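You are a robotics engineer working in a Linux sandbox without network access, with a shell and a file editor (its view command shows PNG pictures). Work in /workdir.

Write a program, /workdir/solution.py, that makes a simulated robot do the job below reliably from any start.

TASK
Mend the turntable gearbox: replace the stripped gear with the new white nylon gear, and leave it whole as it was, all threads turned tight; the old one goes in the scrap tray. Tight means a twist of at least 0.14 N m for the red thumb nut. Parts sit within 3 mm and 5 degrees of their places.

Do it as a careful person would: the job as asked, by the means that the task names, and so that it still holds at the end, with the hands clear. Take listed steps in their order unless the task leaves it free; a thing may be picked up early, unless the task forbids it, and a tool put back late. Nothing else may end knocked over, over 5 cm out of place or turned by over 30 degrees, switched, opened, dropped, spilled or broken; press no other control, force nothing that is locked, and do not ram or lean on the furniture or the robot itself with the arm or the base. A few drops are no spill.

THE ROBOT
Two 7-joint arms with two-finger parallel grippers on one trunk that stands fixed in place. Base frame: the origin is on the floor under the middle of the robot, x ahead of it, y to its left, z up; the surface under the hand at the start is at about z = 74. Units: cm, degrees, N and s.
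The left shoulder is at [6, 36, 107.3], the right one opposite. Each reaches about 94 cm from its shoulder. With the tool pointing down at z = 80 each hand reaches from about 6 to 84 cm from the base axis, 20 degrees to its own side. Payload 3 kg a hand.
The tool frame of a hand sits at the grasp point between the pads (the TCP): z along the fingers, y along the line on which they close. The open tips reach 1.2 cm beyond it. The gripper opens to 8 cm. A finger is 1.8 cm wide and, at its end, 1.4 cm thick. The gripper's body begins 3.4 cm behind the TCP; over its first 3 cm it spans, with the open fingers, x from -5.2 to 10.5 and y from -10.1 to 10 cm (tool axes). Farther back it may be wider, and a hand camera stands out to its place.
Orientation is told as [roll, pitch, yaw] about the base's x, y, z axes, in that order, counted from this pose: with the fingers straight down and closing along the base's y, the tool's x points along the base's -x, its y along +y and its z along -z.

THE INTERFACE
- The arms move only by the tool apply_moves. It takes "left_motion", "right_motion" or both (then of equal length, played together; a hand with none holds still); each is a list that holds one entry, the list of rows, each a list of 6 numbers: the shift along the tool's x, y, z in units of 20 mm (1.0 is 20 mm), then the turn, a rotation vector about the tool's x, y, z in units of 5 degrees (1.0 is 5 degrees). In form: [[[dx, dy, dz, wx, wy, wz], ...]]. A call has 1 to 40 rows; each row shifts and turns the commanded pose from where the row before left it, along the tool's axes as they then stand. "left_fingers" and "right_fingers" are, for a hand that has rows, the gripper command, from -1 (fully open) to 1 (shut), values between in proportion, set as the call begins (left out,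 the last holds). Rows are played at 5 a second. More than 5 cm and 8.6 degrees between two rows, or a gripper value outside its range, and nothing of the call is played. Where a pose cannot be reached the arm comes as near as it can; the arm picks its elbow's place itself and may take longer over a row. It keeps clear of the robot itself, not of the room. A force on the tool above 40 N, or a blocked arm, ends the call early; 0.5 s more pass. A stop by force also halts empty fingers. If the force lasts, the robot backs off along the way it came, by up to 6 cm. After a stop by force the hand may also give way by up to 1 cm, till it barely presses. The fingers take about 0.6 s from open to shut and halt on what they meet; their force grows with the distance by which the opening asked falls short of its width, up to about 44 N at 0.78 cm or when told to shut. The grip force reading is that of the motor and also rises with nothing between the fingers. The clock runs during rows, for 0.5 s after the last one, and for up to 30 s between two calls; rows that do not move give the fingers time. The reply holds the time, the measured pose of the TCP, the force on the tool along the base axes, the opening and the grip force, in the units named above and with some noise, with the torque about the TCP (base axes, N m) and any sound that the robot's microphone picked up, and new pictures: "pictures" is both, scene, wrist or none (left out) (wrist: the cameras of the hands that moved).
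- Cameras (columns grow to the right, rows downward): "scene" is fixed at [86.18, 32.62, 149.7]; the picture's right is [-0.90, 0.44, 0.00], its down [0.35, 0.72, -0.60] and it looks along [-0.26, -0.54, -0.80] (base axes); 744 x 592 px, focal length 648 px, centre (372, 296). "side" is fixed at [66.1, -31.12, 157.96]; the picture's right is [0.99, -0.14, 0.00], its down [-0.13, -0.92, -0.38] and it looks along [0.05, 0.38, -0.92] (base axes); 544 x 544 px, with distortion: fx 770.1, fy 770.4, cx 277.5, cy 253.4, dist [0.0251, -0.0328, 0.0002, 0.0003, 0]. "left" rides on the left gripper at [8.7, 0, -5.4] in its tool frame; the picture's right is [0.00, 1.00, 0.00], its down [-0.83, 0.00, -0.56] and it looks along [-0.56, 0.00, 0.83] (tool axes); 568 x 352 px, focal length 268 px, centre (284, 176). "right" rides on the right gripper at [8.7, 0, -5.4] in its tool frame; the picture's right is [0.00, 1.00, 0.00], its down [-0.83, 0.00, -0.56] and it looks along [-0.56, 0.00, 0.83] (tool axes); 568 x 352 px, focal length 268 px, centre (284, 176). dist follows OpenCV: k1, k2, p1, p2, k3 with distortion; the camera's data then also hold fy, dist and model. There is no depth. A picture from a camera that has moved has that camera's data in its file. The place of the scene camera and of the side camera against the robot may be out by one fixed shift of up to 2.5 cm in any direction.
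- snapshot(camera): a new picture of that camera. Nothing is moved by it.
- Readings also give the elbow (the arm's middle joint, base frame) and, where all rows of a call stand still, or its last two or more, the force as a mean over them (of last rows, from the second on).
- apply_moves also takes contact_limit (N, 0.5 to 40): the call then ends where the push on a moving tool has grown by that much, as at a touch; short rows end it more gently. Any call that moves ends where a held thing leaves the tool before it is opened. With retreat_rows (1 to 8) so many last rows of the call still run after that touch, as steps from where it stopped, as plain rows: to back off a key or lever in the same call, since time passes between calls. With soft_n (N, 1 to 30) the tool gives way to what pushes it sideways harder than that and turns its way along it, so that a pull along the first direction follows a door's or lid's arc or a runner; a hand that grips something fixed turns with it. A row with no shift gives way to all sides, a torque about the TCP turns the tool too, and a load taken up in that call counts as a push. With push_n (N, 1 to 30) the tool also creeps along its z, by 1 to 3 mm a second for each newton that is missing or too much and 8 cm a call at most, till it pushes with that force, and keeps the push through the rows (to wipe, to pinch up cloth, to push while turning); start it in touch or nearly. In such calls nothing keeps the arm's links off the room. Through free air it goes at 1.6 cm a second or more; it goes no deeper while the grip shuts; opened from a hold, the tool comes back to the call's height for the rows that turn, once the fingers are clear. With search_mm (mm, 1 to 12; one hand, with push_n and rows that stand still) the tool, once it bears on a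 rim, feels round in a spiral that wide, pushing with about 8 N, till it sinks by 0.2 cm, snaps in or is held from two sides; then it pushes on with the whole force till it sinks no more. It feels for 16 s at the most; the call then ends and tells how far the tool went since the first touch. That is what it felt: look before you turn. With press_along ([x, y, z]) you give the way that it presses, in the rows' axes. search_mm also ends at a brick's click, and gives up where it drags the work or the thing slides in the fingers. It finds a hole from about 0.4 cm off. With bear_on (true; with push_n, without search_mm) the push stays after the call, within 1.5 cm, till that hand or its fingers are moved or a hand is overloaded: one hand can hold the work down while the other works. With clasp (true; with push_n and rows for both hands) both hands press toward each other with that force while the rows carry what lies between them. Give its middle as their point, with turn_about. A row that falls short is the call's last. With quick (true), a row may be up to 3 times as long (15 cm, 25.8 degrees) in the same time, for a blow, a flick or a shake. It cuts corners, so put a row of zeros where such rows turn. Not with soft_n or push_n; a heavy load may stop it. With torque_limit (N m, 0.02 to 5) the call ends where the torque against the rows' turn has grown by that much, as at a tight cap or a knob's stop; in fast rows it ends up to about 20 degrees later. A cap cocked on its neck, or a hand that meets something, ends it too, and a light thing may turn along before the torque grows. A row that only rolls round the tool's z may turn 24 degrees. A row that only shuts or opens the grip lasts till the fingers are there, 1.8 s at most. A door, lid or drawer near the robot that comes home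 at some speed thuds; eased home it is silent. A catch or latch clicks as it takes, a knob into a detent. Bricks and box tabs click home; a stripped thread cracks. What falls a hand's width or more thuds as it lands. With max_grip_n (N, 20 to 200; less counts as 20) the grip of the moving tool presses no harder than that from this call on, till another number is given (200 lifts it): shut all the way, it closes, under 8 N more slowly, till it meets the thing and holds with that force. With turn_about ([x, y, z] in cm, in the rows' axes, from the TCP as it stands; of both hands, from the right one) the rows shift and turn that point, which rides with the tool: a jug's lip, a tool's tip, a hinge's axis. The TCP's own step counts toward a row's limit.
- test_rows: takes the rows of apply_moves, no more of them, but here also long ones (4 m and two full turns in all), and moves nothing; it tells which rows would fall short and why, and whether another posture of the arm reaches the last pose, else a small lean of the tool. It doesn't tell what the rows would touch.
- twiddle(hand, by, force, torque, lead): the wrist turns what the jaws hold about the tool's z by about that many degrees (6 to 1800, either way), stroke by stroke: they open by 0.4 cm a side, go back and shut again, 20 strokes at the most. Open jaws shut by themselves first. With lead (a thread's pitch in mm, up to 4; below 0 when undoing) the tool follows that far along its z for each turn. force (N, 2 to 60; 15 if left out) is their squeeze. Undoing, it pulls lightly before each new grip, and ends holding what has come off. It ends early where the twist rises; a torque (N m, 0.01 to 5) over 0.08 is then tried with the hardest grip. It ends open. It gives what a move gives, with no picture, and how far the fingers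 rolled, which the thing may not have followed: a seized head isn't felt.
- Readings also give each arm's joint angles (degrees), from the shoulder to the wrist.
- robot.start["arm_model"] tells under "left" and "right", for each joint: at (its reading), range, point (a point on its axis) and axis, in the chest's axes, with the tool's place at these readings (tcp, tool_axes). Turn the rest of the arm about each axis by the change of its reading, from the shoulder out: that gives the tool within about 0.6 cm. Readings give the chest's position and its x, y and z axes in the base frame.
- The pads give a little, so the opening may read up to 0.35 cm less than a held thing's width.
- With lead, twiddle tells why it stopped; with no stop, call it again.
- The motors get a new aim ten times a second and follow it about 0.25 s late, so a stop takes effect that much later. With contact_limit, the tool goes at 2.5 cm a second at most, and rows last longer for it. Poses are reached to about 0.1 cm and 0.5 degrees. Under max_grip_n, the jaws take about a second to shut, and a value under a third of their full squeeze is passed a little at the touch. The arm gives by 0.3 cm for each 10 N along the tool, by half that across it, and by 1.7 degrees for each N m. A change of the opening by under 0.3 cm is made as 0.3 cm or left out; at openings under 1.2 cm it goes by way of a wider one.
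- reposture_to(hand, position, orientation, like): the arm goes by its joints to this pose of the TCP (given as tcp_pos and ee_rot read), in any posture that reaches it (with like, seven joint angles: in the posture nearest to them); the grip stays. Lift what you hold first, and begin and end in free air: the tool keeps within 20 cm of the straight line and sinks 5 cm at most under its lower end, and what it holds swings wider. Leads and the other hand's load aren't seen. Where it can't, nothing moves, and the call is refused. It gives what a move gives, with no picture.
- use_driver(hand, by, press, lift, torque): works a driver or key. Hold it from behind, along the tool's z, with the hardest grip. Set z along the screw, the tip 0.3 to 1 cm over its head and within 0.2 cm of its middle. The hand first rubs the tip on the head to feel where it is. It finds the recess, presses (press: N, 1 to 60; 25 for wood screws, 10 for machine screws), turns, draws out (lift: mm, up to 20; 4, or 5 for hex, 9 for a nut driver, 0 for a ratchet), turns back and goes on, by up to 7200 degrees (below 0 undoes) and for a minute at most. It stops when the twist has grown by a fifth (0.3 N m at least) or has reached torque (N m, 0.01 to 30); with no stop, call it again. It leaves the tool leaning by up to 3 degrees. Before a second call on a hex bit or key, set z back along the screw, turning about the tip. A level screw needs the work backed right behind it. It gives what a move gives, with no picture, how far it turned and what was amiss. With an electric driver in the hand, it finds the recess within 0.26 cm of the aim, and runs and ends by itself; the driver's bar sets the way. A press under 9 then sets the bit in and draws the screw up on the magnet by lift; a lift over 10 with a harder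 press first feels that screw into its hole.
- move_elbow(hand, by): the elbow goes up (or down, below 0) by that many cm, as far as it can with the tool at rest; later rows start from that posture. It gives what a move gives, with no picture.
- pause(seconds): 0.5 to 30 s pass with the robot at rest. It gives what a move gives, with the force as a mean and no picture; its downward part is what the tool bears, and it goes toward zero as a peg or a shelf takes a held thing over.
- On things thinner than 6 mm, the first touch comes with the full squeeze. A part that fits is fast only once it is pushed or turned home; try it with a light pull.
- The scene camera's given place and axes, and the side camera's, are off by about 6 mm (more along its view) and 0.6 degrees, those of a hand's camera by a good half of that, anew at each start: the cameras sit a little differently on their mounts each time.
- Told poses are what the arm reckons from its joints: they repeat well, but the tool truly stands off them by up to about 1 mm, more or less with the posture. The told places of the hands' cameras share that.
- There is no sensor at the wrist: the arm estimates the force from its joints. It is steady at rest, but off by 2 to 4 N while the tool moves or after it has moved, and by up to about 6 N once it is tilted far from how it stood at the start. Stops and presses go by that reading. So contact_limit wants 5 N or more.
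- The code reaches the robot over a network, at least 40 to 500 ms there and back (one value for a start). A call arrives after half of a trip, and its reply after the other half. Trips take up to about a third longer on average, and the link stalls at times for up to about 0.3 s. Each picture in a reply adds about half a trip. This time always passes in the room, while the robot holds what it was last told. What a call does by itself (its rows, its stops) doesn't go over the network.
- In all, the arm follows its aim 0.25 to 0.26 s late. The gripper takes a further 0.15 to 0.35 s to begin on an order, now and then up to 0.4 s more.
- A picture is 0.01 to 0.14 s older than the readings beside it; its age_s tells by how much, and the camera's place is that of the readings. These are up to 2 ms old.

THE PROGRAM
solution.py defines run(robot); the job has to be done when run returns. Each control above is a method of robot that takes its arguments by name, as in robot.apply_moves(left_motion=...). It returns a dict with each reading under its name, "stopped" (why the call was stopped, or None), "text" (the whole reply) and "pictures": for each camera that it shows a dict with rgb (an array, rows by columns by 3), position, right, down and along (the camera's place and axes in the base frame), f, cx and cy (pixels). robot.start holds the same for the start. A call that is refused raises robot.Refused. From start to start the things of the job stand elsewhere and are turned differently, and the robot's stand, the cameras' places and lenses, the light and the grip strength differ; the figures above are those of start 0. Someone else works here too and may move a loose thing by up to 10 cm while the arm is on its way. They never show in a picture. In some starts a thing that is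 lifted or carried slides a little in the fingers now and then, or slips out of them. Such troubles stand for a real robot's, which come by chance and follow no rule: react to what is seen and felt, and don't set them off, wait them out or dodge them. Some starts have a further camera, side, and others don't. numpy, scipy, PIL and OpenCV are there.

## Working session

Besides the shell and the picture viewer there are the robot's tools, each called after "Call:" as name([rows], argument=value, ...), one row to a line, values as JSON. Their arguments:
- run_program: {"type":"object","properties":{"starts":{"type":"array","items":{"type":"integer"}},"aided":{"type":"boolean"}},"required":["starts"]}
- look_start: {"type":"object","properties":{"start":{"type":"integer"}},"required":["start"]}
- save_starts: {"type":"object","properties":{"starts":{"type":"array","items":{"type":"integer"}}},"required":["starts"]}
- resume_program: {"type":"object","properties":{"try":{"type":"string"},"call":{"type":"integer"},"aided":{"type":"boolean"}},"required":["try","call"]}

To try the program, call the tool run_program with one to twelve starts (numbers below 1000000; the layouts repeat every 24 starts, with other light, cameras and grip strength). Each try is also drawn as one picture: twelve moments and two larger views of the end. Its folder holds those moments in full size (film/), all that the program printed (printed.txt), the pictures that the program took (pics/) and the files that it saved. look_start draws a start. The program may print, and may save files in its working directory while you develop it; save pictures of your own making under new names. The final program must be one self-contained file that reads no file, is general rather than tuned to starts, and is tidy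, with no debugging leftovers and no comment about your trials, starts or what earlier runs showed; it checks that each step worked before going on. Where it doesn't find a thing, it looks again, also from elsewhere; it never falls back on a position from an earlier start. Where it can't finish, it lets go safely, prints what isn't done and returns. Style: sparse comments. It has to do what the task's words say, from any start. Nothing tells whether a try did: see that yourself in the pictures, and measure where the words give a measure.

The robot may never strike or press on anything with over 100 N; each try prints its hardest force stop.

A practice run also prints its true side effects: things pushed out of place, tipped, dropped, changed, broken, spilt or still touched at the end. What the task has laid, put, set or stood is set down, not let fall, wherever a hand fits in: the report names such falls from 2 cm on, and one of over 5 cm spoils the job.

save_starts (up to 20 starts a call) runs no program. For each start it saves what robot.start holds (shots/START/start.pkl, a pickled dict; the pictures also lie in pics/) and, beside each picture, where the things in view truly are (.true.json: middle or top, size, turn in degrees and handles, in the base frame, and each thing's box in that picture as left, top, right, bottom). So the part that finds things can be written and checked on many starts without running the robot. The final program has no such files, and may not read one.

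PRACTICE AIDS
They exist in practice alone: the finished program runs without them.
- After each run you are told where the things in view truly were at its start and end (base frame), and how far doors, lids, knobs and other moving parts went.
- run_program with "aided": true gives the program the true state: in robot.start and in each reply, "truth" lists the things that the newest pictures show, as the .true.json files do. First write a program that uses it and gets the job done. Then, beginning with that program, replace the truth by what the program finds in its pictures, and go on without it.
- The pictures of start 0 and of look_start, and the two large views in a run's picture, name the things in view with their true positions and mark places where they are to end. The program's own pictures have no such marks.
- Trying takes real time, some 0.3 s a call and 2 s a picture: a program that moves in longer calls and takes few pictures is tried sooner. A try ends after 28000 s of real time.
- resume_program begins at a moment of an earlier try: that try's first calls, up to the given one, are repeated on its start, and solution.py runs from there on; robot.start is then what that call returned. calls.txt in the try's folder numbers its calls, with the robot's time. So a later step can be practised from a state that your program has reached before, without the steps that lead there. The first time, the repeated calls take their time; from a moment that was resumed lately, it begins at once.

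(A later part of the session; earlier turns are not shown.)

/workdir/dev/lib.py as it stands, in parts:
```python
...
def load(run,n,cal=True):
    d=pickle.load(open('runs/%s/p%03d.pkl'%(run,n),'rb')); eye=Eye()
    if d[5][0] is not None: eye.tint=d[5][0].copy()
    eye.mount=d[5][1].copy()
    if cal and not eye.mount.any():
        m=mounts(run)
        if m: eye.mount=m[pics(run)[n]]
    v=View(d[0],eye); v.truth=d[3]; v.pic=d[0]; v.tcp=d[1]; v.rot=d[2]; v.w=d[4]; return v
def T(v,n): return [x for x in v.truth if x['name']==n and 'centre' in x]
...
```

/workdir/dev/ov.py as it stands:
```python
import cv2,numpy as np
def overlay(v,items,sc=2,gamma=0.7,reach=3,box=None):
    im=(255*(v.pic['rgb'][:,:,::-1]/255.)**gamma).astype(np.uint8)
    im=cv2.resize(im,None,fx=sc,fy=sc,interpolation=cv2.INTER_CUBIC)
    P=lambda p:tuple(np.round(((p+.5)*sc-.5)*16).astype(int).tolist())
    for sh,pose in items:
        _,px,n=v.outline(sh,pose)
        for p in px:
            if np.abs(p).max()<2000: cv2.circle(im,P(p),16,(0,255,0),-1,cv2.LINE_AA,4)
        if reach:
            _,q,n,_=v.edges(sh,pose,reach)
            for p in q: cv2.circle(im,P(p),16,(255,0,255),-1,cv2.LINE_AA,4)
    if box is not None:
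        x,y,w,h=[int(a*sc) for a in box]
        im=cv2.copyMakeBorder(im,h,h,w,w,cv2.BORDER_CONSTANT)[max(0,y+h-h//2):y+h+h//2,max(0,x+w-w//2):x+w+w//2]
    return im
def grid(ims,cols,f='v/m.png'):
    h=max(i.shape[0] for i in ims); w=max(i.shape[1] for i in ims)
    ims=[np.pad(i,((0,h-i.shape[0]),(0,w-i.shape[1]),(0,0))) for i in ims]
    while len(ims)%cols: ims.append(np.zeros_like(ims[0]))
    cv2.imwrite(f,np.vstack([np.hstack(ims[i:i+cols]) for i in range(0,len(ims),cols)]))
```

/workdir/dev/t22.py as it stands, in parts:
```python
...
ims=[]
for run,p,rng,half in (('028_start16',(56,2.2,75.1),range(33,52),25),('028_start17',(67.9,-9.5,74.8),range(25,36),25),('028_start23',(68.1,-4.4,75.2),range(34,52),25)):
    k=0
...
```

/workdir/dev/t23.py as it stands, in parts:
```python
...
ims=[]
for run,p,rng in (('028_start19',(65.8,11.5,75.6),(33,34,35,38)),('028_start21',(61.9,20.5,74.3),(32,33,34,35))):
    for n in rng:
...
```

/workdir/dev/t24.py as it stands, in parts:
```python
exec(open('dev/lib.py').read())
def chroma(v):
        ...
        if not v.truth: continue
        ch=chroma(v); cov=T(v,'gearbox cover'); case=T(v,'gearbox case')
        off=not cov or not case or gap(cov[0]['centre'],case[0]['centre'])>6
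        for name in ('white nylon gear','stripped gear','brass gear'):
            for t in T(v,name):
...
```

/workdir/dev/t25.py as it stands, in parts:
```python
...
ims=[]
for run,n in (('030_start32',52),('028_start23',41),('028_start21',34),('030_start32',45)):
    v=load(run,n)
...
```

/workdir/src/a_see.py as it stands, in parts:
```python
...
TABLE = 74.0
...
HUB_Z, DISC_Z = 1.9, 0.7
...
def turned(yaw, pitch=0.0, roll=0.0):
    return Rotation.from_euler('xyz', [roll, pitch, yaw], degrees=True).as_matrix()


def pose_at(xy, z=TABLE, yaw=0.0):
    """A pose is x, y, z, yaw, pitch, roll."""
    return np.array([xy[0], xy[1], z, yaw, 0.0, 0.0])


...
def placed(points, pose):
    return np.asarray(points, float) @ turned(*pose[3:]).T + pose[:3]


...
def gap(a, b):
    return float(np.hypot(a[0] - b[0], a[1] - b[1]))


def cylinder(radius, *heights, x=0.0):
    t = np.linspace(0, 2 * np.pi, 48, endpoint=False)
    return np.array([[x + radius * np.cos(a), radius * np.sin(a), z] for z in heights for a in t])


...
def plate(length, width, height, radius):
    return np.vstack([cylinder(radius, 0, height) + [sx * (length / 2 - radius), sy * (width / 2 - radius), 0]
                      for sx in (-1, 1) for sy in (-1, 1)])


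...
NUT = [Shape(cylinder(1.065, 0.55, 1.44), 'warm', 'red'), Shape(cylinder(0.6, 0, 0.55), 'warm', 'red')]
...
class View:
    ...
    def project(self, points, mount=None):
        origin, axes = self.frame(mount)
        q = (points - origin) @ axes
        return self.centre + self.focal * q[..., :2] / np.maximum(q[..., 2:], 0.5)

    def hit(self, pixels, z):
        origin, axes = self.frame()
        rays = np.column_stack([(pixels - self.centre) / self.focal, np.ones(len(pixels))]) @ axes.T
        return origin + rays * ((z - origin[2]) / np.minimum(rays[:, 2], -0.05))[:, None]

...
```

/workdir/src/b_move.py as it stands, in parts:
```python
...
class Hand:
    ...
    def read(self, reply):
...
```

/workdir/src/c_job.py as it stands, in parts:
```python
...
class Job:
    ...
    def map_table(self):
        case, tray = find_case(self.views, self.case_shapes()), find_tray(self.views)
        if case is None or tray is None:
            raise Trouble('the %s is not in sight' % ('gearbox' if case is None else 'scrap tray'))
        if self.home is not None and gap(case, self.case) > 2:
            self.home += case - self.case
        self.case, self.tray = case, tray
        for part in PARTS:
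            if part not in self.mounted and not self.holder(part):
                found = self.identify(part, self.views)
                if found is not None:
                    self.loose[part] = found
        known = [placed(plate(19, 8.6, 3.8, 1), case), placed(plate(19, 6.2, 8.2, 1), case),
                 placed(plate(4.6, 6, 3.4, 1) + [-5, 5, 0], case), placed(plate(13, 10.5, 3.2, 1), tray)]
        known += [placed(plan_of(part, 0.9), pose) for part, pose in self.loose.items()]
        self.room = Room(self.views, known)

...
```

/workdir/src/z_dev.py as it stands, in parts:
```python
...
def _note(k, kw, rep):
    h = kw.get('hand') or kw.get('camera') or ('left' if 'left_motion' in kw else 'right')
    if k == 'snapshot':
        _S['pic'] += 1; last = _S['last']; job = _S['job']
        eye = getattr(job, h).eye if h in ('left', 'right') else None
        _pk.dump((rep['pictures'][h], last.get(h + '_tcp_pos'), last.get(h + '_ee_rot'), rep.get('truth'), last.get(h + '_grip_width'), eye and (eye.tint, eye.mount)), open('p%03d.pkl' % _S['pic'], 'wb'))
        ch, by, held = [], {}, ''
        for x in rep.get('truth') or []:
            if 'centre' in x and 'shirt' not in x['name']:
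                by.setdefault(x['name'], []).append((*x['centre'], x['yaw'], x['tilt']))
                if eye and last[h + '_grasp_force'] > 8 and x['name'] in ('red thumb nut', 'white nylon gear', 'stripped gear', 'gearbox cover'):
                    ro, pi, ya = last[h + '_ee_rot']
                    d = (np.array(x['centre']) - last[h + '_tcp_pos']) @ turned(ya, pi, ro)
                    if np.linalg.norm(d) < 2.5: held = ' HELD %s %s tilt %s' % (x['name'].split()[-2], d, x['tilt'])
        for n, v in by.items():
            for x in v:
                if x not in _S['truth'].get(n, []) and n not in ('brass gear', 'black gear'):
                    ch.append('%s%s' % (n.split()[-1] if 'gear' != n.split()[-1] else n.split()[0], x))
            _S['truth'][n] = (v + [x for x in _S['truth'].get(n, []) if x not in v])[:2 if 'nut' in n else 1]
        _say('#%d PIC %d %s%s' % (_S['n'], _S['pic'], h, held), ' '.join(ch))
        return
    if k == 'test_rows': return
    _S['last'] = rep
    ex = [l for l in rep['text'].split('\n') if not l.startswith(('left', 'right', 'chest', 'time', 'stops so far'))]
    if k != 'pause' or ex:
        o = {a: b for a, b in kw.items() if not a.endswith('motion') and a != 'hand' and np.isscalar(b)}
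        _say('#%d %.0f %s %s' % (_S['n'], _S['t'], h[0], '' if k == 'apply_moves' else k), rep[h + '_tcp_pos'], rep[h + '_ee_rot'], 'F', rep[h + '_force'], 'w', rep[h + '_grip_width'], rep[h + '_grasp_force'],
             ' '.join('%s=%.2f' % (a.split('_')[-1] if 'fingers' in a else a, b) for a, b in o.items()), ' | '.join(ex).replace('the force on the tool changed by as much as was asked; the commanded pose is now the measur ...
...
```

View /workdir/v/m.png

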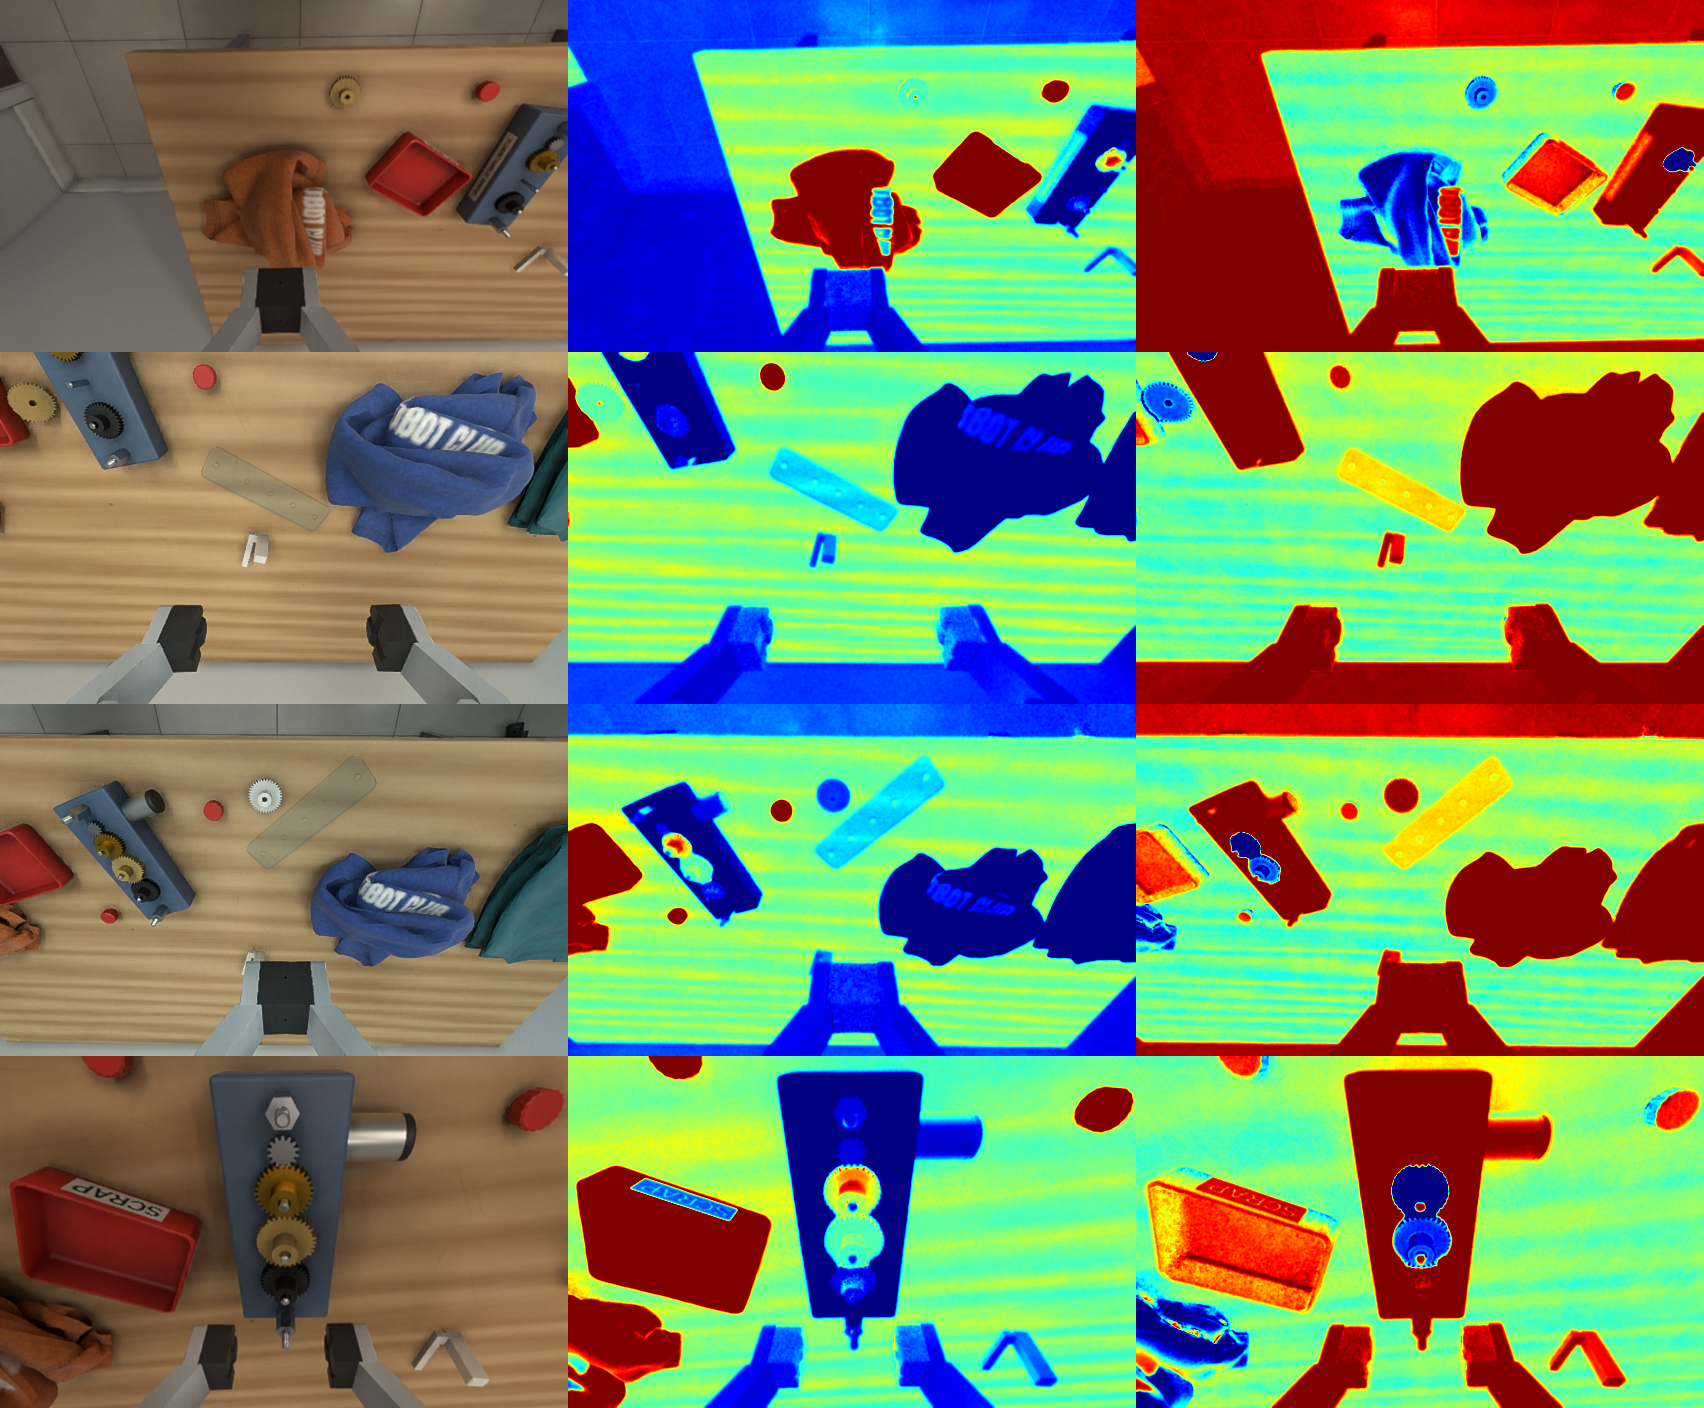

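```bash
cd /workdir && rm -rf dev/src_v2 && cp -r src dev/src_v2 && cat > dev/finder.py <<'EOF'
class Part:
    def __init__(self, name, solids, colour, seat=None, tilts=(0, 50, 90, 130, 180)):
        self.name, self.solids, self.colour, self.seat, self.tilts = name, solids, colour, seat, tilts
        self.points = np.vstack(solids)
        self.size = np.ptp(self.points, axis=0)
        self.middle = np.array([0, 0, self.size[2] / 2])

    def about(self, centre, angles):
        """The pose with its middle at a point."""
        return np.array([*(centre - turned(*angles) @ self.middle), *angles], float)


GEAR = [cylinder(1.68, 0, DISC_Z), cylinder(0.7, DISC_Z, 2.0)]
NEW = Part('new', GEAR, 'white')
OLD = Part('old', GEAR, 'tan')
COV = Part('cover', [plate(17, 4.4, 0.6, 0.8)], 'pale', tilts=(0, 12, 25))
NUTP = Part('nut', [s.points for s in NUT], 'red')


def add_masks(view):
    rgb = cv2.GaussianBlur(view.pic['rgb'].astype(np.float32), (0, 0), 0.7) + 6
    a, b = np.moveaxis(np.log(rgb[..., ::2] / rgb[..., 1:2]) - view.eye.tint, 2, 0)
    green = rgb[..., 1]
    view.masks['white'] = view.masks['grey'] & (green > 0.4 * np.median(green[view.masks['wood']]))
    view.masks['tan'] = (a + b < -0.11) & (b > -0.45) & (np.abs(a + 0.04) < 0.11)
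    view.masks['pale'] = (b - a > 0.11) & (b - a < 0.33) & (a < -0.055)
    return view


def paint(image, points, value):
    corners = np.clip(np.round(points * 16), -30000, 30000).astype(np.int32)
    cv2.fillConvexPoly(image, cv2.convexHull(corners), value, shift=4)


class Search:
    """Finds how a part lies, by laying its silhouette on its colour in some pictures."""

    def __init__(self, views, part, others=()):
        self.views, self.part, self.evidence = views, part, []
        for view in views:
            own = cv2.morphologyEx(view.masks[part.colour].astype(np.uint8), cv2.MORPH_OPEN, np.ones((3, 3), np.uint8))
            evidence = np.where(own, 1, np.where(view.masks['wood'], -1, -0.3)).astype(np.float32)
            for points in others:
                paint(evidence, view.project(points), -0.01)
            self.evidence.append(evidence)

    def silhouettes(self, pose, margin=1):
        solids = placed(self.part.points, pose).reshape(len(self.part.solids), -1, 3)
        for view, evidence in zip(self.views, self.evidence):
            pixels = view.project(solids)
            low, high = np.clip([pixels.min(axis=(0, 1)) - margin, pixels.max(axis=(0, 1)) + margin + 1], 0, view.size).astype(int)
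            if (high - low).min() > margin:
                inside = np.zeros((high - low)[::-1], np.uint8)
                for solid in pixels:
                    paint(inside, solid - low, 1)
                yield inside, evidence[low[1]:high[1], low[0]:high[0]]

    def gain(self, pose):
        return sum((inside * evidence).sum() for inside, evidence in self.silhouettes(pose))

    def score(self, pose):
        """The share of the silhouette that has the part's colour, less the share of its surroundings that has."""
        sums = np.full(4, 1e-6)
        for inside, evidence in self.silhouettes(pose, 6):
            around = cv2.dilate(inside, np.ones((11, 11), np.uint8)) - inside
            weight = np.abs(evidence)
            sums += [(inside * (evidence > 0)).sum(), (inside * weight).sum(), (around * (evidence > 0)).sum(), around.sum()]
        return sums[0] / sums[1] - sums[2] / sums[3]

    def refine(self, pose, free=range(6), steps=(0.8, 0.4, 0.2, 0.1, 0.05)):
        part, best = self.part, self.gain(pose)
        units = np.diag([1, 1, 1, *(100 / part.size[[0, 0, 1]])])[list(free)]
        for step in steps:
            for _ in range(12):
                start = best
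                for change in np.vstack([units, -units]) * step:
                    trial = part.about(placed(part.middle, pose) + turned(pose[3]) @ change[:3], pose[3:] + change[3:])
                    if (gain := self.gain(trial)) > best + 1:
                        pose, best = trial, gain
                if best == start:
                    break
        return pose

    def guesses(self):
        part = self.part
        for view, evidence in zip(self.views, self.evidence):
            for contour in cv2.findContours((evidence > 0).astype(np.uint8), cv2.RETR_EXTERNAL, cv2.CHAIN_APPROX_SIMPLE)[0]:
                poses = []
                for z in TABLE + part.middle[2] + np.array([0, 1.5, 3.5, 5, 6.5]):
                    middle, sides, angle = cv2.minAreaRect(view.hit(contour[:, 0].astype(float), z)[:, :2].astype(np.float32))
                    if 0.4 < min(sides) / part.size[1] < 1.8 and 0.2 < max(sides) / part.size[0] < 2:
                        poses.append(part.about(np.array([*middle, z]), (angle + 90 * (sides[0] < sides[1]), 0, 0)))
                if poses:
                    yield max(poses, key=self.gain)

    def find(self):
        part, tried, found = self.part, [], []
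        for guess in sorted(self.guesses(), key=self.score, reverse=True):
            if len(tried) < 3 and all(gap(guess, other) > 1.5 for other in tried):
                tried.append(guess)
                centre = placed(part.middle, self.refine(guess, range(3), (0.8, 0.4, 0.2)))
                poses = [max((part.about(centre, (guess[3] + turn, tilt, 0)) for turn in range(0, 360, 30)), key=self.gain)
                         for tilt in part.tilts]
                pose = max((self.refine(pose) for pose in poses), key=self.gain)
                found.append((pose, self.score(pose)))
        return found
EOF
cat > dev/t26.py <<'EOF'
exec(open('dev/lib.py').read()); exec(open('dev/finder.py').read())
import time
def tilt(p): return np.degrees(np.arccos(turned(*p[3:])[2,2]))
def test(run,ns,part,name):
    views=[add_masks(load(run,n)) for n in ns]
    tr=[]; 
    for v in views: tr+= [(tuple(t['centre']),t['yaw'],t['tilt']) for t in T(v,name)]
    others=[]
    if part is NUTP:
        t=[x for v in views for x in T(v,'scrap tray')][0]
        others=[placed(plate(11.6,9.1,3.0,0.8),pose_at(t['centre'],yaw=t['yaw']))]
        others+=[cylinder(1.3,-0.8,0.9)+c for c,_,_ in set(tr) if c[2]>80.5]
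    t0=time.time(); f=Search(views,part,others).find()
    print(run,part.name,'%.1fs'%(time.time()-t0),'truth',set(tr))
    for p,s in f: print('   ',placed(part.middle,p),'yaw %.0f tilt %.0f score %.2f'%(p[3],tilt(p),s))
test('028_start16',range(33,41),NUTP,'red thumb nut')
test('028_start17',range(25,33),NUTP,'red thumb nut')
test('030_start30',range(47,55),NUTP,'red thumb nut')
test('028_start23',range(34,39),OLD,'stripped gear')
test('028_start23',range(41,48),OLD,'stripped gear')
test('030_start32',range(54,58),OLD,'stripped gear')
test('028_start19',range(32,40),COV,'gearbox cover')
test('028_start21',range(32,40),COV,'gearbox cover')
test('028_start21',range(32,40),NEW,'white nylon gear')
test('028_start19',range(32,40),NEW,'white nylon gear')
test('030_start32',range(1,9),NEW,'white nylon gear')
EOF
python dev/t26.py
```

```text
028_start16 nut 1.1s truth {((75.7, -1.6, 80.9), 2.0, 0), ((56.0, 2.2, 75.1), -74.0, 90)}
    [56.07  2.14 74.97] yaw 185 tilt 123 score 0.91
    [ 72.82 -36.46  74.72] yaw 474 tilt 112 score 0.32
    [ 68.82 -27.96  75.12] yaw 215 tilt 90 score 0.36
028_start17 nut 1.1s truth {((62.0, 9.8, 74.8), -162.0, 0), ((67.9, -9.5, 74.8), -66.0, 0)}
    [62.12  9.93 75.22] yaw 293 tilt 155 score 0.89
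    [67.87 -9.71 75.32] yaw 407 tilt 111 score 0.89
    [ 65.9  -33.64  79.52] yaw 262 tilt 65 score 0.43
030_start30 nut 1.2s truth {((59.0, 19.7, 75.1), -84.0, 90), ((66.5, -7.0, 74.8), -178.0, 0)}
    [66.37 -6.82 74.87] yaw 396 tilt 4 score 0.96
    [58.88 19.74 74.87] yaw 83 tilt 38 score 0.88
    [ 71.42 -30.19  74.52] yaw 418 tilt 90 score 0.40
028_start23 old 0.3s truth {((68.1, -4.4, 75.2), 167.0, 130)}
    [68.1  -4.35 75.05] yaw 3 tilt 130 score 0.84
028_start23 old 1.1s truth {((68.1, -4.4, 75.2), 167.0, 130)}
    [68.14 -4.46 75.05] yaw 299 tilt 131 score 0.91
    [71.68 65.66 73.3 ] yaw 342 tilt 112 score 0.68
    [66.27 64.11 73.1 ] yaw 57 tilt 76 score 0.68
030_start32 old 0.3s truth {((58.0, -24.7, 75.0), 0.0, 0)}
    [ 58.04 -24.44  75.  ] yaw 426 tilt 10 score 0.90
028_start19 cover 1.6s truth {((65.8, 11.5, 75.6), -28.0, 9)}
    [65.72 11.57 75.5 ] yaw 332 tilt 10 score 0.83
    [65.79 11.51 75.4 ] yaw 332 tilt 10 score 0.83
    [65.75 11.57 75.45] yaw 332 tilt 10 score 0.83
028_start21 cover 1.5s truth {((61.9, 20.5, 74.3), -48.0, 0)}
    [61.88 20.7  74.4 ] yaw 131 tilt 9 score 0.91
    [61.89 20.72 74.35] yaw 132 tilt 8 score 0.91
    [95.95 29.35 73.9 ] yaw 33 tilt 34 score 0.00
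028_start21 new 1.6s truth {((59.1, 15.7, 75.0), -138.0, 0)}
    [59.04 15.85 75.05] yaw 180 tilt 4 score 0.88
    [ 70.8  -27.87  78.5 ] yaw 278 tilt 154 score 0.76
    [59.58  2.04 76.05] yaw 205 tilt 145 score 0.78
028_start19 new 1.5s truth {((61.4, 13.7, 75.0), -77.0, 0)}
    [ 70.77 -33.04  78.6 ] yaw 236 tilt 154 score 0.75
    [69.09 24.39 78.9 ] yaw 73 tilt 150 score 0.72
    [70.34 29.63 79.3 ] yaw 154 tilt 144 score 0.69
030_start32 new 1.7s truth {((76.2, 16.4, 75.0), -16.0, 0)}
    [76.03 16.5  74.2 ] yaw 347 tilt 177 score 0.87
    [ 70.85 -27.65  78.7 ] yaw 317 tilt 155 score 0.75
    [69.27 29.36 78.9 ] yaw 400 tilt 145 score 0.70
```

```bash
cd /workdir && cat > dev/t27.py <<'EOF'
exec(open('dev/lib.py').read())
ims=[]
for run,n in (('030_start32',10),('030_start33',11),('030_start37',14)):
    v=load(run,n)
    rgb = cv2.GaussianBlur(v.pic['rgb'].astype(np.float32), (0, 0), 0.7) + 6
    c=np.log(rgb[..., ::2] / rgb[..., 1:2])-v.eye.tint
    ims.append(v.pic['rgb'][...,::-1].copy())
    ims.append(cv2.applyColorMap(np.clip((c[...,1]-c[...,0])*230,0,255).astype(np.uint8),cv2.COLORMAP_JET))
    ims.append(cv2.applyColorMap(np.clip(128+(c[...,1]+c[...,0])*700,0,255).astype(np.uint8),cv2.COLORMAP_JET))
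grid(ims,3)
EOF
python dev/t27.py
```

```text
(no output)
```

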